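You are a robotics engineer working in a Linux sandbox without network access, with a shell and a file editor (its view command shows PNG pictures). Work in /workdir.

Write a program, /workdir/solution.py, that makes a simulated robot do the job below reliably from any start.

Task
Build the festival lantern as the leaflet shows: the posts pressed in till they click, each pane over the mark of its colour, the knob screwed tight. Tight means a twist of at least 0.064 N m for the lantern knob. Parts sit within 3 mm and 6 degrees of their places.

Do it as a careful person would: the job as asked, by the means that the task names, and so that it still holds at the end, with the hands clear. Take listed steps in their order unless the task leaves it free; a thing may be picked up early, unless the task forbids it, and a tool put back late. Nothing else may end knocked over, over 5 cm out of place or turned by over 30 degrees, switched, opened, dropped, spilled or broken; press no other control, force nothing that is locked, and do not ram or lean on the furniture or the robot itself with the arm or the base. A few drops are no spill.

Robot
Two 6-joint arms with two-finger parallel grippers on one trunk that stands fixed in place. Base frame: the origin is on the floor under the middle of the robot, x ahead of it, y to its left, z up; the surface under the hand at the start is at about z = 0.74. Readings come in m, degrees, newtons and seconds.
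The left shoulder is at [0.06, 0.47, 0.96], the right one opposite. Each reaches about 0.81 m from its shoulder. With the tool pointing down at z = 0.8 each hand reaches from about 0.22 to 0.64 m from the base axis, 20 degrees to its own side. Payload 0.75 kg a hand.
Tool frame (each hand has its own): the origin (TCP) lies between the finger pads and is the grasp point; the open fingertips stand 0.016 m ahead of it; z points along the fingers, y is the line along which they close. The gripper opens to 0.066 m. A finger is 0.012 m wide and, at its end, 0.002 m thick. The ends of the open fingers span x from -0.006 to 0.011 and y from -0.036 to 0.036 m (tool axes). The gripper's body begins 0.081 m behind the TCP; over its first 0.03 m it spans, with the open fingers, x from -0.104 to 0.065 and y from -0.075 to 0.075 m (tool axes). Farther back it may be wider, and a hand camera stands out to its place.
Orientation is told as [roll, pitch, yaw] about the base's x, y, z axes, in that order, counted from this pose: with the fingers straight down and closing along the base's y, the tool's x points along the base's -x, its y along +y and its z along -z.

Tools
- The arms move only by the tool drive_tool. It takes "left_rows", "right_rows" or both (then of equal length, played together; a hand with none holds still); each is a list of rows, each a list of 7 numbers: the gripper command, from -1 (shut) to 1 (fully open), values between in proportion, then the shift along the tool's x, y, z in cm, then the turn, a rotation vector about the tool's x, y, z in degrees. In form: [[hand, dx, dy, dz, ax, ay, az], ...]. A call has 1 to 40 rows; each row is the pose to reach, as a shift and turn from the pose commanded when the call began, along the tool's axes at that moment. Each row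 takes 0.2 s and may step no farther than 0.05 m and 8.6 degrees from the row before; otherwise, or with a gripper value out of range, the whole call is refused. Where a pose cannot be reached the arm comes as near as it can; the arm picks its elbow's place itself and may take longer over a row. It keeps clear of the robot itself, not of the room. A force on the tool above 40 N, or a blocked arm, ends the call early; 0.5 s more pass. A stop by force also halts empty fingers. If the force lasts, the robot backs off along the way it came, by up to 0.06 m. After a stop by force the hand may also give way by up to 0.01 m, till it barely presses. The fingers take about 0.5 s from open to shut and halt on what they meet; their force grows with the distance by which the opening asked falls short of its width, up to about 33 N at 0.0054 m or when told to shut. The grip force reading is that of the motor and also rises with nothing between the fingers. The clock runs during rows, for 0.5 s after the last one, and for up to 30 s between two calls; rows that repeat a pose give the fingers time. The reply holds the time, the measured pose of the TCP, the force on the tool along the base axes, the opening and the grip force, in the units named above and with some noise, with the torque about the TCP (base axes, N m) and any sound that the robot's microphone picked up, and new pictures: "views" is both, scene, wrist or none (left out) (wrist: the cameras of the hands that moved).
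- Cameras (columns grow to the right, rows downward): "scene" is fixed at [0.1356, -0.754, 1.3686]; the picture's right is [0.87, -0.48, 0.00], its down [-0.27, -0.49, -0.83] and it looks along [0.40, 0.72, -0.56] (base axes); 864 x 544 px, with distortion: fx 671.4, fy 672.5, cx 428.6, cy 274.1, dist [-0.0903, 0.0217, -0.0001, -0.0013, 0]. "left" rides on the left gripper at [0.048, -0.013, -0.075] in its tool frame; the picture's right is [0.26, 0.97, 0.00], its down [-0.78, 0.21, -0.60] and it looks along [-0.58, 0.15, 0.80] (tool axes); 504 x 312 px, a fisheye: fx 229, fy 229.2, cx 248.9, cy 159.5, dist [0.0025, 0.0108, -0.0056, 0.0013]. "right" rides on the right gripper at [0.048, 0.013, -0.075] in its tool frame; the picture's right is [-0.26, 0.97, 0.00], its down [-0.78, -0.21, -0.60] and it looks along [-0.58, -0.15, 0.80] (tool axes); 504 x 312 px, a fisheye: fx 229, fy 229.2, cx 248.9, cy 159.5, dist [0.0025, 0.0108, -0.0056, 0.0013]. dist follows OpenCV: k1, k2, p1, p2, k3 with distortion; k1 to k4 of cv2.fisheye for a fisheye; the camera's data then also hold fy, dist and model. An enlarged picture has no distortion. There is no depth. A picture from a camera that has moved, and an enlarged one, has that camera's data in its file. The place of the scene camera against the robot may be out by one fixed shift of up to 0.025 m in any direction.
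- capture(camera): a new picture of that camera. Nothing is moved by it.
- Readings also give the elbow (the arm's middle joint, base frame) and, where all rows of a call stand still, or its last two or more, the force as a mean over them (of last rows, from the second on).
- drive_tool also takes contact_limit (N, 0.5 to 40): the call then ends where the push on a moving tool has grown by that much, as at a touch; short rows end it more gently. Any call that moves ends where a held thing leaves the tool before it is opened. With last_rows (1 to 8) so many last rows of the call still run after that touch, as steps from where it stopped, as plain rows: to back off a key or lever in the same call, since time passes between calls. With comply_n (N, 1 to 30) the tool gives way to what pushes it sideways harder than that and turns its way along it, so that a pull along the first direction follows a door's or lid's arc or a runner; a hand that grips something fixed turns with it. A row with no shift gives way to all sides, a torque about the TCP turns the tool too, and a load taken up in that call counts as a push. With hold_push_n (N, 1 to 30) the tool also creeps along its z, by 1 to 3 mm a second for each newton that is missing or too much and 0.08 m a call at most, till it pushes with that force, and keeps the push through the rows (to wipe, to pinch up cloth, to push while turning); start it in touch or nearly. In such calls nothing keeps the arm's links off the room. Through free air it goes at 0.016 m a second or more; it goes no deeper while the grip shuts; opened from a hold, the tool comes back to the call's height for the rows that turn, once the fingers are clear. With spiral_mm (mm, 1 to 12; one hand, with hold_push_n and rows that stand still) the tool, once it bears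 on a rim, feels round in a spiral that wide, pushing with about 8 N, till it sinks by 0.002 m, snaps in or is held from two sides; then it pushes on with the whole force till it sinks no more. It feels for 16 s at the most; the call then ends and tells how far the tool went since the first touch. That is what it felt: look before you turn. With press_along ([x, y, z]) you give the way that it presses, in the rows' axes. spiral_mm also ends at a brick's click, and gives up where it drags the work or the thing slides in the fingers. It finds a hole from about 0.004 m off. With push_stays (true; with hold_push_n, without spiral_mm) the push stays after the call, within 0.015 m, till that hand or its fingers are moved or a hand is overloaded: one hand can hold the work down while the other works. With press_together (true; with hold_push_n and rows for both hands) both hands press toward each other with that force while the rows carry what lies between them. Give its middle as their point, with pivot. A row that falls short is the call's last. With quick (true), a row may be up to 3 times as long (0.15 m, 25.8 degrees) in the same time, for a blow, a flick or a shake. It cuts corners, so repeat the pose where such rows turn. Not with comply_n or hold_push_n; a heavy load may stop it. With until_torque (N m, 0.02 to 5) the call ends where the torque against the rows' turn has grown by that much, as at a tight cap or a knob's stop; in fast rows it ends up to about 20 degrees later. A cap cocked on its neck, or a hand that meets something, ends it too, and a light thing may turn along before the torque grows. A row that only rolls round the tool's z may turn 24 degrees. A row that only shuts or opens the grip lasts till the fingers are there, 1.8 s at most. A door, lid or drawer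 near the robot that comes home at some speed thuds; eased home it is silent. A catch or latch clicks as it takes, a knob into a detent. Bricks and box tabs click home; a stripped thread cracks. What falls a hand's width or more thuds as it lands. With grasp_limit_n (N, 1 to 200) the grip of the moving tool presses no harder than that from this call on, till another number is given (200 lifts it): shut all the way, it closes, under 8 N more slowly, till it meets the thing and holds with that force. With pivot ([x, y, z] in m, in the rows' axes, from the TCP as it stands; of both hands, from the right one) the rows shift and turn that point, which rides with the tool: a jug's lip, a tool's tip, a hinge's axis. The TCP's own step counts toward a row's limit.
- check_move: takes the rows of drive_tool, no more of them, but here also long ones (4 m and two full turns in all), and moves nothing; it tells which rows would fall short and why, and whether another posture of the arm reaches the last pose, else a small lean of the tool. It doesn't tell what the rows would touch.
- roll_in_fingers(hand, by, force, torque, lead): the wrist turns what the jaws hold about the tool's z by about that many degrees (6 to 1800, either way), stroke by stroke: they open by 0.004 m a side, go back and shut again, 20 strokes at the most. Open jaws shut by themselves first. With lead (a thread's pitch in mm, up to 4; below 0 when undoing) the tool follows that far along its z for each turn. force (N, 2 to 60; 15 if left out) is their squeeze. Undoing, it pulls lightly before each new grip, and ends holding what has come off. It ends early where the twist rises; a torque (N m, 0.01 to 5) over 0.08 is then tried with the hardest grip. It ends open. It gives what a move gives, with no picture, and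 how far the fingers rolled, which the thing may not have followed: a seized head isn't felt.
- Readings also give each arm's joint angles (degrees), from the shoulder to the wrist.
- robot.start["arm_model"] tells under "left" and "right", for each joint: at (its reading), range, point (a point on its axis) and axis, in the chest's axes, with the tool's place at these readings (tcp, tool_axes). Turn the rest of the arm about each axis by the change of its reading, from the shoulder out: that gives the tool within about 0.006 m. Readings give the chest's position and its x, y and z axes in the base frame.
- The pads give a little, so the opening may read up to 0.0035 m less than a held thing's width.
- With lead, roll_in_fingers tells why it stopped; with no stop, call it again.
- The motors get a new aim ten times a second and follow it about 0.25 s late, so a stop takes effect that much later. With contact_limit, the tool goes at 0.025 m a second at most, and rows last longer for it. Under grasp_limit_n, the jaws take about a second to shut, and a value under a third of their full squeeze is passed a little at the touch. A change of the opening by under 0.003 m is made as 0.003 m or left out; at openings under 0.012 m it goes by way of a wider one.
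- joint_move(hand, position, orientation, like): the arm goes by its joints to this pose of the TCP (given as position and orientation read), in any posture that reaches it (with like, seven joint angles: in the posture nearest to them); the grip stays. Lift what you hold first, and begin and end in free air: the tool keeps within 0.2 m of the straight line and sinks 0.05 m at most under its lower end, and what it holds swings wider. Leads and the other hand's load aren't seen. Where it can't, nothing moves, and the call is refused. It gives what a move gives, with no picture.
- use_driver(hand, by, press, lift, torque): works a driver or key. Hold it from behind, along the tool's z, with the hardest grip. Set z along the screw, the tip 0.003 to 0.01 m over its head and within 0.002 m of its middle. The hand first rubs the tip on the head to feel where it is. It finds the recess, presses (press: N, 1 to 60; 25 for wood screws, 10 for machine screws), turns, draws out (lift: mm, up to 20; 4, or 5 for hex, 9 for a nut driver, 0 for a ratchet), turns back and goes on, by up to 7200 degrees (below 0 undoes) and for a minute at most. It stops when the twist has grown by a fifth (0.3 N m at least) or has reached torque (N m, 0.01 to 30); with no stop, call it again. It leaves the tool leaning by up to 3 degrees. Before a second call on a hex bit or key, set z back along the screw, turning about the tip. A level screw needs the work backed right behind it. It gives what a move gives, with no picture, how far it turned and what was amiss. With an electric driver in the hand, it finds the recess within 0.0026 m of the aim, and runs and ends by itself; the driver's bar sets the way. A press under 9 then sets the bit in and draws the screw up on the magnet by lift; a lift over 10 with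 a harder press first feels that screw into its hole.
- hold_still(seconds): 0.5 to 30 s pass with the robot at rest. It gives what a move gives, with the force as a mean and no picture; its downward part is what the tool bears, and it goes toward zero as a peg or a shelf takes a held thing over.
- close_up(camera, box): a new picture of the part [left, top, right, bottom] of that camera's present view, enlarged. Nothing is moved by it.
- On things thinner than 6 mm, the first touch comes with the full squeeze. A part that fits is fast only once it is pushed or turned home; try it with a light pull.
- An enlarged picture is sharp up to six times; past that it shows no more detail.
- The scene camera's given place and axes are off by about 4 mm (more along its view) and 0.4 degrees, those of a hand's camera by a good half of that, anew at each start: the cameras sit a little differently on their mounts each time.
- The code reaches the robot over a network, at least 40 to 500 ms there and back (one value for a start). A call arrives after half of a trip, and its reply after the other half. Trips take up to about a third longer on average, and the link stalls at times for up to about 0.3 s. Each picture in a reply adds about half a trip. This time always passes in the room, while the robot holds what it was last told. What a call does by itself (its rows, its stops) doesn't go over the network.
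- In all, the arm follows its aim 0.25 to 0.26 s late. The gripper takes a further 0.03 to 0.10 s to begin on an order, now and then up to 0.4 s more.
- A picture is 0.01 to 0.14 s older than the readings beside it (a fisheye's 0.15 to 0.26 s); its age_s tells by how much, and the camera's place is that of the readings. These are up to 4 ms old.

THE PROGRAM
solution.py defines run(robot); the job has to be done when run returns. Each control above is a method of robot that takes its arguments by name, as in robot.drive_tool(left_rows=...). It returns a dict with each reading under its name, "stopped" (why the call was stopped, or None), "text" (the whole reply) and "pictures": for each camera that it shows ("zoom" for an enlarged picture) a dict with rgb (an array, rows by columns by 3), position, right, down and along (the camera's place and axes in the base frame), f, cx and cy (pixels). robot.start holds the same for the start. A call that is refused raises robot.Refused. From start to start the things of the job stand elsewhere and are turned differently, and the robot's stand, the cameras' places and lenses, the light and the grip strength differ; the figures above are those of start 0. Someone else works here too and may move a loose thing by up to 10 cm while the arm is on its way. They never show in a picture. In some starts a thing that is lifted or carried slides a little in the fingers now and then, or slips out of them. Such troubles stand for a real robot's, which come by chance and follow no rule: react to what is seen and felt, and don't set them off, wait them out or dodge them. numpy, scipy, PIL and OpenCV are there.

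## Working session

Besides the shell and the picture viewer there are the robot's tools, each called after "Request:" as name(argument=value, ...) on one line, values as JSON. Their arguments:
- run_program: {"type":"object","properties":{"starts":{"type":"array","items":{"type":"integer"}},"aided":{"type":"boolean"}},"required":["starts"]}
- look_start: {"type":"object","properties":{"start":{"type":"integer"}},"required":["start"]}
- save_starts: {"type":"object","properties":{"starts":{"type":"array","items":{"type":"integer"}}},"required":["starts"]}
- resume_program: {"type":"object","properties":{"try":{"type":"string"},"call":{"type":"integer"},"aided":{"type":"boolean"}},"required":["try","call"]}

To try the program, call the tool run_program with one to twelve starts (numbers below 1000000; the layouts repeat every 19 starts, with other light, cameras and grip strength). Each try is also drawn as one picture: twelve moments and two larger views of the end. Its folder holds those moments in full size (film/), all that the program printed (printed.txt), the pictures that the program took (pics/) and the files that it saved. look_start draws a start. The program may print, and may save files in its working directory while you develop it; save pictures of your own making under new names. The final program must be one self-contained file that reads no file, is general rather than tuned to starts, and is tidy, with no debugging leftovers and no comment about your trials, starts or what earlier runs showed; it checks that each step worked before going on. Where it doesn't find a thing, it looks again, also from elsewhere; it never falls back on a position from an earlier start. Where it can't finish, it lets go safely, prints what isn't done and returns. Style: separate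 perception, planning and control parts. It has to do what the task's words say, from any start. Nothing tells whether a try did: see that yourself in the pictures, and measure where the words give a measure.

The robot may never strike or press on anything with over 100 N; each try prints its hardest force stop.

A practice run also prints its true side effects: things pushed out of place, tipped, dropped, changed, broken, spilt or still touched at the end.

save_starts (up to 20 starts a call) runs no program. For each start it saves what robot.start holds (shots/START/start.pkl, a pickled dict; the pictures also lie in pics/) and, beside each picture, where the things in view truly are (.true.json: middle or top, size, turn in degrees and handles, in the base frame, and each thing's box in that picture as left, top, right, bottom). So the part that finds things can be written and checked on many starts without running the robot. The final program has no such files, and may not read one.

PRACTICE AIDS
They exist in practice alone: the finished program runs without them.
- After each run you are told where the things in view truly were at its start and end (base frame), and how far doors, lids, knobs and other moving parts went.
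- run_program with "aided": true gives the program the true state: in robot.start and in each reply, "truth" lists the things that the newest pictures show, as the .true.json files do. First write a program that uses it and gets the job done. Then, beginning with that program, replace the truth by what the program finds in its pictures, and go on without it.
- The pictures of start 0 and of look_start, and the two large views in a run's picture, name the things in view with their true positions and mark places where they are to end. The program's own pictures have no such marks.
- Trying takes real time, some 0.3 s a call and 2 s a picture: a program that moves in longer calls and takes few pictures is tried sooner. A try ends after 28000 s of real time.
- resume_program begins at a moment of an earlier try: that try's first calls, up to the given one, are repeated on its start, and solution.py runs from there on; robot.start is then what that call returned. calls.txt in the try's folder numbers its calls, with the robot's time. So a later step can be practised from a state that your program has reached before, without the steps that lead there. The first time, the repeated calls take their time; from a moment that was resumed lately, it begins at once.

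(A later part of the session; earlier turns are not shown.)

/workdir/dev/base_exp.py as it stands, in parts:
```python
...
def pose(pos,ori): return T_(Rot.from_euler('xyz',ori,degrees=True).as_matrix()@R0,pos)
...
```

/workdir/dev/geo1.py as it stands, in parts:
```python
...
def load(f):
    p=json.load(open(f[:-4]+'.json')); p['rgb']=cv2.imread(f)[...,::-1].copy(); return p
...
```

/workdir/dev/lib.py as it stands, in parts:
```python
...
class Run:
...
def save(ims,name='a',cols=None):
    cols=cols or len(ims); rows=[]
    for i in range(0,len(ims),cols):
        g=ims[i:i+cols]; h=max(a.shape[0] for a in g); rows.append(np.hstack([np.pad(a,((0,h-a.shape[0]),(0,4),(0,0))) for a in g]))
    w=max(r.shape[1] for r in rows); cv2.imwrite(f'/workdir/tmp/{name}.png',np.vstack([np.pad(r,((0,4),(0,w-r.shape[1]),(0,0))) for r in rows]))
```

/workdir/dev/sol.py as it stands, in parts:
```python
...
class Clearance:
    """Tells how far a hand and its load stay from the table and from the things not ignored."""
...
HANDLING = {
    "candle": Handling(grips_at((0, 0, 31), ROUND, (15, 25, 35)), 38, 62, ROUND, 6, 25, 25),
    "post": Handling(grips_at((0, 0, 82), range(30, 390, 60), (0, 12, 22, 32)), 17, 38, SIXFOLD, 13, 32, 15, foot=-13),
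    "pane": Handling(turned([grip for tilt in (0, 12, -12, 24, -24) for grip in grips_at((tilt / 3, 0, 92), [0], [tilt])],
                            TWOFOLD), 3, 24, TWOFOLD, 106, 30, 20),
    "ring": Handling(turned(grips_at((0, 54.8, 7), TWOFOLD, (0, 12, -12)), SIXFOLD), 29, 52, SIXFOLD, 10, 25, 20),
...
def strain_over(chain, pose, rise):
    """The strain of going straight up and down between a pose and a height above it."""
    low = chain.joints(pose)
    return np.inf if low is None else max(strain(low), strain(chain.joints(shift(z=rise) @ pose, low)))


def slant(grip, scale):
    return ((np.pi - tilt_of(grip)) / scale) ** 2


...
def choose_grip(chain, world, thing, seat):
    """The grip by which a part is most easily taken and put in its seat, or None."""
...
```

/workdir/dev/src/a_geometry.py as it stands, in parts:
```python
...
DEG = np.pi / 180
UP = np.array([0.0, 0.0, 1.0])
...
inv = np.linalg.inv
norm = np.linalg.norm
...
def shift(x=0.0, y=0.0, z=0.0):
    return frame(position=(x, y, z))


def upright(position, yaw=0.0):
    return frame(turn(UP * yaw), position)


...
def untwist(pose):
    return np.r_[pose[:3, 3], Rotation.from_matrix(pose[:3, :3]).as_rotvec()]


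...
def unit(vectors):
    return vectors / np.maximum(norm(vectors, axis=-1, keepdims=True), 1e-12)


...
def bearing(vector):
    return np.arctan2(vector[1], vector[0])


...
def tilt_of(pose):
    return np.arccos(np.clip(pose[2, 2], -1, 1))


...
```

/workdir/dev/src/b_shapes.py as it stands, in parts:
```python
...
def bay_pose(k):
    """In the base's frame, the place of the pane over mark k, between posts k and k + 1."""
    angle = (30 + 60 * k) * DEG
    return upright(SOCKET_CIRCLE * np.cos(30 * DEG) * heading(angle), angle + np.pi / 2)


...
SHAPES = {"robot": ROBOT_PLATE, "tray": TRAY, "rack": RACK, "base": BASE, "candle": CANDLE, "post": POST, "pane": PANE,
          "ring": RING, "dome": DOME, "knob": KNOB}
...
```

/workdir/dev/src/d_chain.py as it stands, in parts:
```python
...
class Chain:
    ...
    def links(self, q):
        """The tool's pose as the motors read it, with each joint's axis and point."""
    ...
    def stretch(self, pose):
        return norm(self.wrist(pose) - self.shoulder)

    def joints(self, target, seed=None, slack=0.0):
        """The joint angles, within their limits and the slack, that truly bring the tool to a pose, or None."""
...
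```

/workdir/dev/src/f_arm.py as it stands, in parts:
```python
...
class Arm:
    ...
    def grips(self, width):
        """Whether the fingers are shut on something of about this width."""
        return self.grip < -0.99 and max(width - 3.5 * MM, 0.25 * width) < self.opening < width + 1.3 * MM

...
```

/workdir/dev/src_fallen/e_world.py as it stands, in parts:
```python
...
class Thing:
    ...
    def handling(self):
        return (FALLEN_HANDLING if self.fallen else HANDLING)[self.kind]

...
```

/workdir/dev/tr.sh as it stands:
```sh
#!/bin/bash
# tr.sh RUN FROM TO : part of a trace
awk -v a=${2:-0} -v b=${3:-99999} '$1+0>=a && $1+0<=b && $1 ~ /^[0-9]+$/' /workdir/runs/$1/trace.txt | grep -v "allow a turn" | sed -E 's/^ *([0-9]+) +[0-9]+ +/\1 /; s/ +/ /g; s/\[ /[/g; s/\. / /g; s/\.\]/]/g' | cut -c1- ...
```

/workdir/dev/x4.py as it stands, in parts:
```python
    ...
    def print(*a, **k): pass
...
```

```bash
cd /workdir && W=170 dev/tr.sh 030_start154 93 103; grep -h -A3 "bear_down 3 " runs/030_start1*/trace.txt | grep "height" | awk '{printf "%s ", $4} NR%4==0{print ""}'; grep "base pic" runs/030_start154/trace.txt | head -30 | cut -c1-130
```

```text
93 fit#59 candle pic 93 share 0.88 n 66 [-0.2 -0.2 0.8 -0.1 -0 0.4] at [310.3 -13.4 796.4]
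94 creep 3 miss [-0.2 -0.4 0.6 0.2 -0.1 -0 ] F [-1 1.1 0.9] op 36.2
95 creep 6 miss [-2.3 -2.4 -2.4 -0.4 0.5 0.1] F [-0.8 -1.2 1.9] op 36.2
95 > lower right candle
95 > enter right candle
97 settle miss 0.60 calls 2 wl -0.37 q [60 35 90 3 40 -7]
98 sink [1.4 0.8 2.7] F [1 -0.4 4.6]
98 < enter True
99 creep 4 miss [1.3 0.9 6.2 0.5 -0.4 -0.1] F [-3.2 -4.7 10.7] op 36.2
100 bear_down 3 at [314.2 -13.7 805.7] F [-0.4 -0.5 7.5] op 36.2
101 press clicks 0 calls 2
101 height 5.2
101 < lower False
101 height 5.2
102 creep 4 miss [-2.2 -2.9 -5.9 -0.9 0.5 0.2] F [-0.1 0.1 -6.5] op 36.2
102 > line_up right candle
103 fit#60 candle pic 103 share 0.78 n 58 [-1 -1.2 -4.4 2.7 -0.7 -0.4] at [311.2 -18.5 777 ]
1.3 -0.1 0.7 1.0 
2.5 0.2 -0.3 1.2 
1.0 0.2 -1.8 0.3 
0.8 -1.0 2.3 -0.4 
1.0 0.5 -1.9 0.1 
1.5 -0.5 0.2 -0.0 
1.3 0.3 0.2 -0.8 
-0.1 1.2 0.5 -1.2 
0.1 5.2 6.1 0.6 
0.3 -1.2 0.0 1.0 
0.5 -2.4    4     5  fit#0 base pic 4 share 0.78 n 234 [-0.1 -0.4  1.   0.   0.5 -0.5] at [365.9 -33.4 763. ]
   6    10   fit#1 base pic 6 share 0.93 n 274 [-0.5 -1.   0.1 -0.6 -0.1 -0.8] at [368.5 -40.  762.1]
   7    10   fit#2 base pic 7 share 0.95 n 275 [ 0.   0.7  0.5  0.2 -0.2  0.1] at [368.5 -39.3 762.5]
   9    18   fit#3 base pic 9 share 0.74 n 197 [ 0.2  2.  -0.8  0.5 -0.6 -1.8] at [381.2 -37.  761.2]
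  10    18   fit#4 base pic 10 share 0.93 n 242 [-1.  -0.9  1.  -0.3 -0.1  0.1] at [380.2 -37.9 762.2]
  12    23   fit#5 base pic 12 share 0.77 n 207 [ 2.7 -4.4  3.7  0.8  0.4 -0.8] at [368.7 -34.4 765.7]
  13    23   fit#6 base pic 13 share 0.94 n 251 [ 0.7 -1.6  3.1 -0.4 -0.2 -0.2] at [369.4 -36.  768.8]
  15    31   fit#7 base pic 15 share 0.78 n 207 [-1.9 -2.9  2.1 -0.2 -0.5 -1.6] at [376.1 -35.9 764.1]
  16    31   fit#8 base pic 16 share 0.92 n 239 [-1.3  0.6  1.6  0.2  0.   0.3] at [374.8 -35.2 765.7]
  18    37   fit#9 base pic 18 share 0.80 n 219 [-2.7  0.6  1.1  0.  -0.7 -1.4] at [375.3 -35.4 763.1]
  19    37   fit#10 base pic 19 share 0.94 n 254 [-0.7  0.9  2.1  0.1  0.1  0.1] at [374.6 -34.5 765.1]
  22    48   fit#11 base pic 22 share 0.84 n 246 [-1.   2.2  3.   0.2 -0.8  0.9] at [371.  -33.8 765. ]
  23    48   fit#12 base pic 23 share 0.96 n 275 [ 0.7  0.1  0.3  0.  -0.3  0.1] at [371.7 -33.7 765.4]
  25    55   fit#13 base pic 25 share 0.77 n 200 [ 0.8  5.   3.3 -0.   0.1 -1.4] at [372.8 -34.  765.3]
  26    55   fit#14 base pic 26 share 0.92 n 233 [ 0.8  0.9  1.5 -0.1 -0.   0.2] at [373.6 -33.2 766.9]
  28    62   fit#15 base pic 28 share 0.80 n 207 [-0.9  0.7  1.2  0.3  0.1 -1.2] at [371.1 -32.3 763.2]
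  29    62   fit#16 base pic 29 share 0.93 n 235 [ 0.4  0.1  1.2 -0.3 -0.1  0.1] at [371.6 -32.2 764.5]
  31    68   fit#17 base pic 31 share 0.79 n 211 [-2.4  0.9  1.6 -0.2 -0.1 -1.3] at [372.6 -35.1 763.6]
  32    68   fit#18 base pic 32 share 0.94 n 254 [-0.1  1.9  1.2  0.1  0.   0.2] at [372.4 -33.2 764.8]
  34    75   fit#19 base pic 34 share 0.83 n 222 [-3.8  1.   2.  -0.3 -0.5 -1.3] at [374.2 -35.  764. ]
  35    75   fit#20 base pic 35 share 0.94 n 252 [-1.1  1.2  1.   0.1  0.2  0.2] at [373.1 -33.9 765. ]
  58   132    fit#45 base pic 58 share 0.95 n 231 [ 0.5 -0.3 -0.7 -0.1 -0.  -0.1] at [373.6 -33.8 763.9]
  69   148    fit#46 base pic 69 share 0.93 n 219 [ 0.5 -0.4 -0.4 -0.1  0.  -0.6] at [314.  -15.2 763.5]
  74   159  fit#48 base pic 74 share 0.93 n 271 [-0.5  0.   0.5  0.1  0.   0.1] at [313.4 -15.1 764. ]
  92   190     fit#58 base pic 92 share 0.96 n 180 [ 0.   0.1 -0.4 -0.1 -0.1 -0. ] at [313.5 -15.  763.6]
 105   207     fit#61 base pic 105 share 0.14 n 24 [-3.4  1.1 -0.5 -0.   0.   0.4] at [310.1 -13.9 763.1]
 108   211  fit#62 base pic 108 share 0.06 n 4 [ 0.7  0.8  0.1  0.  -0.  -0.3] at [314.2 -14.2 763.7]
 110   213    fit#63 base pic 110 share 0.11 n 21 [-0.8  2.2 -0.5  0.   0.   0.8] at [ 410.2 -135.8  761.5]
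 110   213    fit#64 base pic 110 share 0.07 n 18 [ 0.9 -1.3  0.1 -0.   0.  -0.1] at [ 420.9 -157.3  762.1]
 112   217    fit#65 base pic 112 share 0.17 n 31 [ 0.9  0.4  0.2 -0.   0.  -0.5] at [ 495.9 -512.6  762.2]
```

```bash
cd /workdir && W=150 dev/tr.sh 030_start155 580 612 | grep -v "recognise\|settle" | head -50; echo ------; W=150 dev/tr.sh 030_start156 594 640 | grep -v "> recognise\|settle\|tray pic" | head -90
```

```text
580 fit#168 base pic 580 share 0.62 n 419 [-0 -0 -0.1 -0.1 0.1 -0 ] at [321.8 -13.2 762 ]
580 > sits_right right ring
580 fit#169 ring pic 580 share 0.81 n 175 [0 0.5 -0.9 0.1 0.1 0 ] at [321.5 -12.6 867.1]
580 < sits_right True
580 CKPT the ring
580 > set_dome
580 > mount right dome
580 > take right dome
580 > grasp right dome 0.0480 0.0371
581 go [498.5 -286.5 850.1] [23 33 85 -1 62 2]
582 fit#170 dome pic 582 share 0.89 n 150 [-1.2 -0.2 1.2 0.3 -1.5 0 ] at [488.7 -289.7 743.2]
583 creep 5 miss [1.5 1.3 0.4 0.1 -0.1 0.1] F [2.5 0.8 1.7] op 47.5
584 creep 3 miss [1.3 -0.1 1 0.1 -0.5 0 ] F [0.5 0.4 0.8] op 47.5
587 sink [0.9 0.6 0.3] F [-2.5 -1.4 0.5]
588 move_fingers op 21.6 f 34
589 ! drive_tool stopped in row 7 (right hand): the held thing left the tool; the commanded pose is now the measured one {}
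589 RAISE Upset stopped in row 7 (right hand): the held thing left the tool; the commanded pose is now the measured one
589 > take_stock
590 move_fingers op 20.2 f 0
591 creep 4 miss [-1 0.1 -2 -0.1 0.5 0.1] F [0 0.4 -2.7] op 20.2
593 go [271 -99.2 944.2] [61 11 98 -1 59 -1]
594 fit#171 base pic 594 share 0.69 n 706 [0.7 0.6 0.2 0.1 0 0.1] at [322.6 -12.6 762.2]
594 > find_part right dome
594 > sits_right right dome
595 fit#172 dome pic 595 share 0.36 n 36 [0.2 -0.2 0.4 0.1 0.3 0 ] at [322.4 -12.8 873.6]
595 < sits_right False
595 > search right
596 go [396.9 -329 1036.8] [23 2 92 -1 83 -1]
597 fit#173 tray pic 597 share 0.62 n 58 [0.2 -0.8 0.4 0 -0.1 -0.1] at [438.2 -291.8 740.4]
597 fit#174 tray pic 597 share 0.60 n 69 [0.3 -0.8 0.6 -0.1 -0.1 -0 ] at [465.3 -291.8 740.6]
598 fit#175 tray pic 598 share 0.59 n 67 [-1.4 0.5 1 0.5 -0.2 0.1] at [436.9 -291.3 741.4]
598 fit#176 dome pic 597 share 0.77 n 135 [0.4 2.5 -1.5 -0.2 0.7 -0 ] at [495.4 -300.5 744 ]
598 fit#177 dome pic 597 share 0.38 n 58 [-0.4 2.1 0.5 -0 -0.3 0 ] at [713.6 -132.9 740.5]
598 fit#178 dome pic 597 share 0.39 n 68 [-1.4 -5.4 -0.5 0.1 -0 -0 ] at [502.6 -290.4 745.2]
599 fit#179 dome pic 599 share 0.72 n 126 [0.9 1.2 -1.1 -0.9 2.3 0 ] at [496.3 -299.3 742.9]
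599 > set_dome
599 > mount right dome
599 > take right dome
599 > grasp right dome 0.0480 0.0371
600 go [499.8 -294.8 845.8] [22 35 82 -1 64 0]
601 fit#180 dome pic 601 share 0.85 n 142 [-0.7 -0 0.4 1.2 -1.7 -0 ] at [495.6 -299.3 743.3]
602 creep 3 miss [-1.8 0.6 1.2 -0.1 0.2 0.1] F [4.5 2.4 -1.3] op 47.9
603 creep 3 miss [1.4 -1 1.1 0.1 -0.1 -0.1] F [1.1 0.9 1.6] op 47.9
605 sink [-0.3 0.6 -1.1] F [-3.1 -1.4 0.9]
606 move_fingers op 21.6 f 33
607 creep 6 miss [0.4 0.2 -1 -0.1 0.3 -0 ] F [0.5 0.9 -3.2] op 21.6
607 > put_in right dome
607 > line_up right dome
608 fit#181 dome pic 608 share 0.83 n 96 [-0.2 -0.1 -0.9 -0.2 0.7 -0.2] at [495.1 -299.1 766.5]
609 go [320.9 -8.3 967.9] [61 37 53 -1 87 -5]
------
594 move_fingers op 47.7 f 0
595 creep 6 miss [-0.6 -0.8 -4.3 -0.4 0.1 -0.3] F [-2.2 -4.1 -2.1] op 47.7
595 > check_seated right dome
596 fit#183 base pic 596 share 0.91 n 172 [0.3 0.8 0.8 0.1 -0.1 -0.1] at [297.8 -3.3 762 ]
596 > sits_right right dome
596 fit#184 dome pic 596 share 0.85 n 137 [0.2 0.2 -1.8 -0.5 -0 -0 ] at [297.8 -3.3 871.3]
596 < sits_right True
596 CKPT the dome
596 > set_knob
596 > mount right knob
596 > take right knob
596 > grasp right knob 0.0440 0.0384
597 go [327.4 -404.4 809.8] [14 9 136 1 37 13]
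598 fit#185 knob pic 598 share 0.79 n 57 [0.4 -0.8 -0.4 -0.7 -1.6 -0 ] at [320.4 -406 743.3]
599 creep 4 miss [1.9 0.1 1.4 0.2 -0.3 -0.2] F [1.6 0.2 2.1] op 43.7
600 creep 3 miss [0.6 -0.1 -0.3 0.1 -0.2 0 ] F [1.6 0 1.7] op 43.7
602 sink [1.6 -0.6 0.8] F [-0.4 -1.1 0.8]
603 move_fingers op 24.0 f 26
604 ! drive_tool stopped in row 7 (right hand): the held thing left the tool; the commanded pose is now the measured one {}
604 RAISE Upset stopped in row 7 (right hand): the held thing left the tool; the commanded pose is now the measured one
604 > take_stock
605 move_fingers op 20.0 f 0
606 creep 4 miss [1.8 0.7 2.1 0.1 -0.2 0 ] F [-0.7 0.6 -3.5] op 20.0
608 go [253.2 -96.3 956.5] [63 9 100 -1 62 1]
609 fit#186 base pic 609 share 0.76 n 509 [-0.7 -1.3 -0.6 -0.2 0 -0.1] at [297.1 -4.6 761.4]
609 > find_part right knob
609 > sits_right right knob
610 fit#187 knob pic 610 share 0.35 n 24 [-0.5 0.8 3.1 -0.2 -0.1 0 ] at [296.3 -3.5 935.6]
610 < sits_right False
610 > search right
611 go [226.8 -429.2 1038.8] [14 -36 126 -1 91 1]
613 < recognise True
613 fit#191 knob pic 612 share 0.63 n 47 [-2.1 2.1 -0.6 0.1 -0 -0 ] at [351.9 -429.9 739.4]
614 fit#192 knob pic 614 share 0.48 n 35 [1.4 -0.3 0.3 1 -0.3 -0 ] at [353.3 -430.3 739.7]
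614 < recognise False
615 go [245 -334.5 1040.5] [37 -23 117 -1 87 1]
616 fit#193 knob pic 616 share 0.57 n 42 [-5.1 -0.3 -0.8 -0.1 0 0 ] at [351.9 -432.3 739.2]
617 fit#194 knob pic 617 share 0.51 n 37 [1.1 1.2 0.4 -0.6 0.6 -0 ] at [353.1 -431.1 739.7]
617 < recognise True
617 > set_knob
617 > mount right knob
617 > take right knob
617 > grasp right knob 0.0440 0.0385
618 go [353.8 -430.1 803.9] [8 13 131 -2 38 -30]
619 fit#195 knob pic 619 share 0.47 n 28 [-9.1 3.9 1 -1.7 -0.8 0 ] at [344 -427.2 740.7]
619 RAISE Upset the knob is not where it was
619 > take_stock
620 creep 4 miss [4.6 -0.3 6.7 0 -0.7 0.1] F [0.3 -0.2 -2.8] op 43.8
621 go [251.8 -95.5 956 ] [63 9 100 -1 61 1]
622 fit#196 base pic 622 share 0.75 n 509 [0.7 0.5 0.5 0 -0 -0.1] at [297.7 -4.1 761.9]
622 > find_part right knob
622 > sits_right right knob
623 fit#197 knob pic 623 share 0.33 n 23 [-1.8 1.3 1.5 -0.5 -0.5 -0 ] at [295.6 -2.6 934.4]
623 < sits_right False
623 > search right
624 go [248 -444.8 1037 ] [8 -31 123 -1 89 1]
625 < recognise False
625 fit#198 knob pic 625 share 0.66 n 48 [-2.8 2.4 -0.4 -0 0 0 ] at [351.2 -429.6 739.6]
626 fit#199 knob pic 626 share 0.45 n 33 [1.4 -0.8 0.7 0.2 -0 -0 ] at [352.6 -430.4 740.3]
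626 < recognise False
627 go [244.6 -334.1 1039 ] [37 -23 117 -1 87 1]
629 < recognise True
629 fit#204 knob pic 628 share 0.58 n 43 [-2.8 -0.5 -0.2 -0.1 0.1 -0 ] at [351.2 -432.5 739.8]
630 fit#205 knob pic 630 share 0.48 n 35 [1.5 1.8 0.4 -0.4 0.1 0 ] at [352.7 -430.7 740.2]
630 < recognise False
631 go [429.7 -253.2 1040.9] [31 14 75 -1 91 1]
632 < recognise False
633 go [398.5 -477.5 1037.4] [-1 -4 99 -1 86 1]
634 fit#206 knob pic 634 share 0.51 n 31 [-1.2 1.1 0.1 -0.1 -0.1 -0 ] at [355.8 -427.9 740.1]
635 fit#207 knob pic 635 share 0.39 n 26 [-2.6 -2.3 -0 -0.1 -0.1 0 ] at [353.2 -430.2 740.1]
635 < recognise False
636 go [316.6 -135.7 1040.1] [53 13 77 -1 90 1]
637 < recognise False
638 go [202.2 -518.8 1039.7] [-18 -40 128 -1 93 1]
639 < recognise False
640 go [309.1 -497.6 975.4] [-6 -17 125 -1 73 -62]
```

```bash
cd /workdir
cd dev; python3 - <<'P'
import pickle,numpy as np
d=pickle.load(open('/workdir/runs/030_start156/log.pkl','rb'))
for n in (598,612,614,619,635):
    name,k,r=d['log'][n]
    print(n,name,[{a:b for a,b in t.items() if a not in ('box','boxes')} for t in r.get('truth',[]) if 'knob' in t['name'] or (n==612 and 'tray' in t['name'])])
P
W=170 ./tr.sh 030_start151 322 344; W=170 ./tr.sh 030_start155 78 100 | grep -v settle
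```

```text
598 close_up []
612 capture []
614 close_up []
619 close_up []
635 close_up []
322 move_fingers op 29.7 f 0
323 creep 5 miss [-0 0.4 -0.1 -0.1 -0.1 0 ] F [-0.7 0.4 -2.4] op 29.7
323 > check_seated left post
324 fit#107 base pic 324 share 0.73 n 789 [-0.8 1.5 -0.5 -0.1 -0.1 -0.2] at [290.7 -93.4 760.4]
324 > sits_right left post
324 fit#108 post pic 324 share 0.81 n 157 [-0.1 0.4 -0.6 0.2 0.2 -0.6] at [243.9 -52.2 759.6]
324 < sits_right True
324 CKPT pressing a post in
324 > set_pane
324 > mount left pane
324 > take left pane
324 > grasp left pane 0.0240 0.0321
325 go [255.9 156.8 885.9] [49 3 128 30 35 -63]
326 fit#109 pane pic 326 share 0.97 n 53 [0.6 -0.1 -0.2 0.6 -0 0.1] at [253.4 166 742.1]
327 creep 4 miss [0.4 -1.8 1.5 -0.3 -0.3 -0.1] F [0.4 -1.2 1.3] op 23.8
328 creep 3 miss [-0.7 0.1 1 0.1 -0.1 -0 ] F [1.1 0.5 1.8] op 23.8
331 settle miss 0.61 calls 3 wl -0.33 q [50 6 129 32 30 -65]
332 sink [-0.8 -0.3 -1 ] F [-2.9 2.1 0.3]
333 move_fingers op 2.0 f 33
334 creep 7 miss [2.5 -3.1 7.6 -0.8 -0.8 -0.2] F [-0.2 -0.4 -3 ] op 2.0
334 > put_in left pane
334 > line_up left pane
335 fit#110 pane pic 335 share 0.98 n 65 [-0.1 -3.8 -2.8 -2.8 0.2 -0.3] at [256.4 158 776.4]
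335 RAISE Trouble the seat of the pane is out of reach
335 Traceback (most recent call last):
335 > give_up
335 > set_down left pane
336 creep 2 miss [3.8 -2 7.4 -0.8 -0.8 -0 ] F [0.1 -0.4 -2.9] op 2.0
337 go [254.9 157.2 881.7] [51 4 125 22 38 -53]
338 creep 12 miss [3.5 -13.1 22.5 -3.5 -1.6 0.5] F [-5.4 3.7 32.2] op 2.2
339 move_fingers op 22.2 f 0
340 creep 8 miss [3.8 -0.9 7.7 -0.9 -0.8 0.1] F [1.2 -0.3 -2.2] op 22.2
340 > park left
341 go [358.1 519 1042.6] [-10 -10 105 1 87 1]
342 move_fingers op 49.7 f 0
343 creep 4 miss [-1.2 0.3 2.8 -0.1 -0.7 0.2] F [-0.1 0 -1.6] op 49.7
343 > park right
344 go [359.1 -520.1 1047.9] [-9 -10 105 -2 87 3]
78 fit#48 base pic 78 share 0.98 n 187 [0.4 -0.5 0.5 -0.2 0.1 -0.1] at [315.2 -14.6 762 ]
79 fit#49 candle pic 79 share 0.92 n 71 [0 -0 0 0 -0.1 0 ] at [313.4 -15.7 784.8]
80 creep 1 miss [1.1 1.6 2.7 0.3 -0.3 -0 ] F [-2.1 -2.6 0.6] op 36.4
81 creep 7 miss [1.2 0.6 0.7 0.5 -0.2 -0 ] F [0.5 0.7 0.5] op 36.4
81 > lower right candle
81 > enter right candle
85 sink [-0.2 1.5 3.3] F [-1.2 -3.4 9.9]
85 < enter True
86 creep 4 miss [-0.2 1 7.1 0.3 -0.3 0.4] F [-5.6 -9.5 13 ] op 36.4
87 bear_down 3 at [315.2 -14.2 803.8] F [-4.4 -7 12 ] op 36.4
88 press clicks 0 calls 2
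88 height 6.1
88 < lower False
88 height 6.1
89 creep 4 miss [0.8 -1.1 -2.8 -0.5 -0.1 0.1] F [0 -0.6 -3.3] op 36.4
89 > line_up right candle
90 fit#50 candle pic 90 share 0.91 n 69 [-0 -0 0 0 -0 0.3] at [316.3 -15.6 783.4]
91 go [315.4 -15.2 826.1] [60 34 88 2 42 -10]
92 fit#51 base pic 92 share 0.98 n 186 [-0 0.4 0.1 -0 0.1 -0.1] at [315.2 -14.3 762.1]
93 fit#52 candle pic 93 share 0.90 n 69 [-0 -0 0 0.1 -0 0.3] at [315.1 -14.7 783.6]
94 creep 1 miss [0.1 -0.2 -0.5 -0 -0.2 0.2] F [-1.6 -3.5 0.2] op 36.4
95 creep 6 miss [0.4 1.1 1.6 -0 -0.1 0.2] F [0.3 0.6 1.5] op 36.4
95 > lower right candle
95 > enter right candle
97 sink [0.1 0.1 1.8] F [-0.1 0.5 1 ]
97 < enter True
98 creep 3 miss [0.2 0.9 1.5 0.1 -0.3 -0.2] F [-2.5 -3.3 2.7] op 36.4
99 bear_down 3 at [315.7 -14.1 798.4] F [-0.2 -0.9 2.4] op 36.4
100 press clicks 0 calls 2
100 height 0.6
100 < lower True
```

```bash
cd /workdir/dev && cat > ck.py <<'P'
from lib import *
import io, sol
class U(pickle.Unpickler):
    def persistent_load(self,s):
        w=s.split(); return None if s in('robot','none') else SHAPES[w[1]] if w[0]=='shape' else getattr(sol,w[1])
def ckpt(run,call):
    d=pickle.load(open('/workdir/runs/%s/log.pkl'%run,'rb'))
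    c=max(k for k in d['ckpt'] if k<=call)
    return U(io.BytesIO(d['ckpt'][c])).load(),d
P
cat > m39.py <<'P'
from ck import *
job,d=ckpt('030_start151',324)
arm=job.arms['left']; pane=job.panes[0]; seat=job.base.pose@bay_pose(job.first_bay)
print(job.place,job.base.position,norm((job.place-arm.chain.shoulder)[:2]),norm((job.base.position-arm.chain.shoulder)[:2]),norm((job.place-job.arms['right'].chain.shoulder)[:2]))
g=choose_grip(arm.chain,job.world,pane,seat)
print([i for i,x in enumerate(pane.handling.grips) if x is g], 180-tilt_of(g)/DEG)
f=d['fits'][110]; tool=[p for p in d['pics'] if p['call']==335][0]['tool']; held=inv(tool)@f['pose']
print(untwist(inv(g)@inv(held))*[1e3,1e3,1e3,57,57,57])
cl=Clearance(job.world,pane.handling.opening,ignore=[pane])
for name,h in [('plan',inv(g)),('held',held)]+[(i,inv(x)) for i,x in enumerate(pane.handling.grips[:5])]:
  for bay in (0,1,-1):
    seat=job.base.pose@bay_pose(job.first_bay+bay); out=[]
    for a in (0,180):
        T=seat@upright((0,0,0),a*DEG)@inv(h)
        lo=arm.chain.joints(T); hi=arm.chain.joints(shift(z=.126)@T,lo,20*DEG)
        out.append((None if hi is None else (hi/DEG).round(),round(arm.chain.stretch(shift(z=.126)@T),3),round(cl(T)*1e3,1)))
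    print(name,bay,*[str(x) for o in out for x in o])
P
python3 m39.py
```

```text
[ 0.29 -0.09  0.74] [ 0.29 -0.09  0.76] 0.6084461131275303 0.6086780610922433 0.4423393789614491
[8] 24.0
[-2.5  -0.14 -0.68 -0.15  3.71  0.07]
plan 0 [ 75.  47.  34. -23. 102.  90.] 0.594 8.5 [ 59.  53.  22.  26. 109. -94.] 0.603 8.3
plan 1 None 0.681 8.5 [ 68.  34.  57.  15.  70. -36.] 0.557 8.3
plan -1 [ 66.  34.  56. -10.  69.  27.] 0.558 8.3 None 0.69 8.3
held 0 [ 73.  47.  32. -20. 103.  89.] 0.596 7.3 [ 61.  51.  24.  22. 108. -94.] 0.602 7.2
held 1 None 0.671 7.3 [ 69.  37.  50.  12.  77. -33.] 0.57 7.3
held -1 [65. 38. 49. -8. 76. 25.] 0.573 7.3 None 0.679 7.2
0 0 [ 67.  48.  27.   1. 105. -93.] 0.6 10.4 [ 67.  49.  27.   1. 106.  86.] 0.6 10.2
0 1 None 0.626 10.2 None 0.622 10.2
0 -1 None 0.627 10.4 None 0.631 10.2
1 0 [ 63.  50.  24.  13. 108. -94.] 0.602 9.9 [ 71.  47.  30. -11. 103.  88.] 0.597 9.8
1 1 [ 70.  44.  35.   7.  91. -30.] 0.592 9.8 None 0.653 9.8
1 -1 None 0.66 9.9 [64. 46. 32. -4. 92. 23.] 0.596 9.8
2 0 [ 71.  47.  31. -11. 103. -92.] 0.597 8.7 [ 63.  51.  24.  14. 108.  85.] 0.602 8.7
2 1 None 0.657 8.7 [ 70.  43.  39.   7.  89. 149.] 0.588 8.7
2 -1 [  64.   44.   36.   -4.   90. -157.] 0.591 8.7 None 0.664 8.7
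3 0 [ 59.  53.  22.  26. 109. -94.] 0.603 8.3 [ 75.  47.  34. -23. 102.  90.] 0.594 8.5
3 1 [ 68.  34.  57.  15.  70. -36.] 0.557 8.3 None 0.681 8.5
3 -1 None 0.69 8.3 [ 66.  34.  56. -10.  69.  27.] 0.558 8.3
4 0 [ 75.  47.  34. -23. 101. -89.] 0.593 7.6 None 0.603 7.6
4 1 None 0.684 7.6 [ 68.  33.  59.  15.  69. 144.] 0.553 7.6
4 -1 [  66.   33.   59.  -10.   68. -152.] 0.554 7.6 None 0.693 7.6
```

```bash
cd /workdir/dev && cat > m40.py <<'P'
from ck import *
job,d=ckpt('030_start151',324)
arm=job.arms['left']; h=HANDLING['pane']; sh=arm.chain.shoulder
dirn=unit((job.place-sh)*[1,1,0])
for dist in (.53,.55,.57,.59,.61,.63,.65):
    row=[]
    for ang in (0,15,30,45,60,75,90,105,120,150):
        c=sh*[1,1,0]+dirn*dist+UP*.762
        seat=upright(c,bearing(-dirn)+ang*DEG-30*DEG)@bay_pose(0)
        cs=[(min(strain_over(arm.chain,seat@upright((0,0,0),a*DEG)@inv(g),.126) for a in (0,180))+slant(g,35*DEG),round(180-tilt_of(g)/DEG)) for g in h.grips[:5]]
        row.append('%5.1f/%2d'%min(cs))
    print(dist,*row)
for run in sorted(glob.glob('../runs/030*')+glob.glob('../runs/027*')):
    try: job,d=ckpt(os.path.basename(run),200)
    except Exception as e: print(run,e); continue
    n=int(run[-3:]); print(n%19,'L%.3f R%.3f'%(norm((job.place-job.arms['left'].chain.shoulder)[:2]),norm((job.place-job.arms['right'].chain.shoulder)[:2])),end=' | ')
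P
python3 m40.py
```

```text
0.53   0.5/ 0   0.3/ 0   0.2/ 0   0.1/ 0   0.0/ 0   0.0/ 0   0.1/12   0.2/12   0.3/12   1.2/24
0.55   0.5/ 0   0.3/ 0   0.2/ 0   0.1/ 0   0.2/ 0   0.1/12   0.1/12   0.2/12   0.3/12   1.8/24
0.57   0.5/ 0   0.3/ 0   0.3/ 0   0.3/12   0.2/12   0.1/12   0.1/12   0.2/12   0.8/24   inf/ 0
0.59   1.0/ 0   0.6/12   0.5/12   0.3/12   0.2/12   0.1/12   0.2/12   0.6/24   0.8/24   inf/ 0
0.61   inf/ 0   1.3/24   0.6/12   0.4/12   0.3/12   0.5/24   0.5/24   0.6/24   0.9/24   inf/ 0
0.63   inf/ 0   2.6/24   1.2/24   1.0/24   0.7/24   0.5/24   0.5/24   0.6/24   3.1/24   inf/ 0
0.65   inf/ 0   inf/ 0   1.5/24   1.0/24   0.7/24   0.5/24   0.5/24   1.4/24   inf/ 0   inf/ 0
12 L0.579 R0.518 | 13 L0.549 R0.523 | 14 L0.549 R0.523 | 15 L0.549 R0.523 | 16 L0.548 R0.499 | 17 L0.549 R0.512 | 18 L0.606 R0.445 | 0 L0.570 R0.529 | 2 L0.549 R0.523 | 3 L0.549 R0.523 | 5 L0.598 R0.452 | 7 L0.549 R0.501 | 12 L0.579 R0.518 | 13 L0.549 R0.523 | 14 L0.549 R0.523 | 15 L0.550 R0.523 | 16 L0.548 R0.500 | 17 L0.549 R0.512 | 18 L0.608 R0.442 | 0 L0.569 R0.528 | 1 L0.545 R0.524 | 2 L0.549 R0.523 | 3 L0.549 R0.523 | 4 L0.525 R0.525 | 
```

```bash
cd /workdir/dev && cat > m41.py <<'P'
from lib import *
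rows=[]
for ri,run in enumerate(sorted(glob.glob('../runs/030*')+glob.glob('../runs/027*'))):
    d=pickle.load(open(run+'/log.pkl','rb'))
    lines=open(run+'/trace.txt').read().split('\n'); lifts={int(l.split()[0]) for l in lines if '> put_in' in l}
    stop=min([int(l.split()[0]) for l in lines if 'stopped' in l or '> tighten' in l]+[9999])
    for m in d['moves']:
        if m['call']>=stop: continue
        free=m['k'].get('free',True)
        if not free and m['call'] not in lifts: continue
        dq=m['path'][-1]-m['q0']
        rows.append(np.r_[ri*2+(m['side']=='left'),free,m['q'],m['q']-m['aim'],np.where(abs(dq)>.5*DEG,np.sign(dq),0),m['q']-m['path'][-1]])
R=np.array(rows); q=R[:,2:8]; lag=R[:,8:14]/DEG; s=R[:,14:20]; miss=R[:,20:26]/DEG
ch=Run('030_start151').arms['left'].chain
def reach(x):
    T,ax,pts=ch.links(x); u=unit((T[:3,3]-pts[1])*[1,1,0]); return [(pts[2]-pts[1])@u,(pts[4]-pts[2])@u,(T[:3,3]-pts[4])@u]
G=np.array([reach(x) for x in q]); np.save('../tmp/lag.npy',np.c_[R,G])
for j in (0,1,2,3,4):
  for sg in (1,-1):
    k=s[:,j]==sg; ids=np.unique(R[k,0]); D=(R[k,0][:,None]==ids).astype(float)
    y=lag[k,j]; r0=y-D@np.linalg.lstsq(D,y,rcond=None)[0]; A=np.c_[G[k],D]; c=np.linalg.lstsq(A,y,rcond=None)[0]; r1=y-A@c
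    print('j',j,sg,'n',k.sum(),'mean %.2f sd(const) %.2f sd(posture) %.2f now rms %.2f (lifts %.2f)'%(y.mean(),r0.std(),r1.std(),np.sqrt((miss[k,j]**2).mean()),np.sqrt((miss[k&(R[:,1]==0),j]**2).mean()) if (k&(R[:,1]==0)).any() else 0),'coef',c[:3],'const %.2f+-%.2f'%(c[3:].mean(),c[3:].std()))
print(G.mean(0),G.std(0))
P
python3 m41.py
```

```text
j 0 1 n 31 mean -0.21 sd(const) 0.07 sd(posture) 0.07 now rms 0.16 (lifts 0.00) coef [ 1.88 -1.06 -0.81] const -0.21+-0.12
j 0 -1 n 9 mean 0.19 sd(const) 0.03 sd(posture) 0.00 now rms 0.13 (lifts 0.00) coef [ 2.85 -0.61 -0.08] const -0.21+-0.14
j 1 1 n 1269 mean 0.28 sd(const) 0.19 sd(posture) 0.17 now rms 0.22 (lifts 0.00) coef [1.22 0.7  0.43] const -0.14+-0.05
j 1 -1 n 889 mean 1.98 sd(const) 0.36 sd(posture) 0.25 now rms 0.40 (lifts 0.55) coef [ 3.87  2.44 -0.15] const 0.53+-0.09
j 2 1 n 1247 mean 0.06 sd(const) 0.31 sd(posture) 0.31 now rms 0.35 (lifts 0.00) coef [-0.09  0.39  0.71] const -0.04+-0.10
j 2 -1 n 901 mean 0.88 sd(const) 0.31 sd(posture) 0.30 now rms 0.38 (lifts 0.33) coef [-0.03  2.34  0.65] const 0.24+-0.15
j 3 1 n 122 mean -0.14 sd(const) 0.19 sd(posture) 0.18 now rms 0.26 (lifts 0.30) coef [-1.45  1.74  0.99] const -0.36+-0.14
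j 3 -1 n 126 mean 0.14 sd(const) 0.20 sd(posture) 0.19 now rms 0.25 (lifts 0.24) coef [ 0.07  0.82 -2.37] const 0.02+-0.16
j 4 1 n 900 mean -0.19 sd(const) 0.23 sd(posture) 0.23 now rms 0.30 (lifts 0.27) coef [ 0.23 -0.93  0.63] const 0.02+-0.12
j 4 -1 n 1596 mean 0.14 sd(const) 0.26 sd(posture) 0.26 now rms 0.30 (lifts 0.00) coef [0.45 0.21 0.85] const -0.01+-0.08
[0.2  0.28 0.01] [0.06 0.03 0.02]
```

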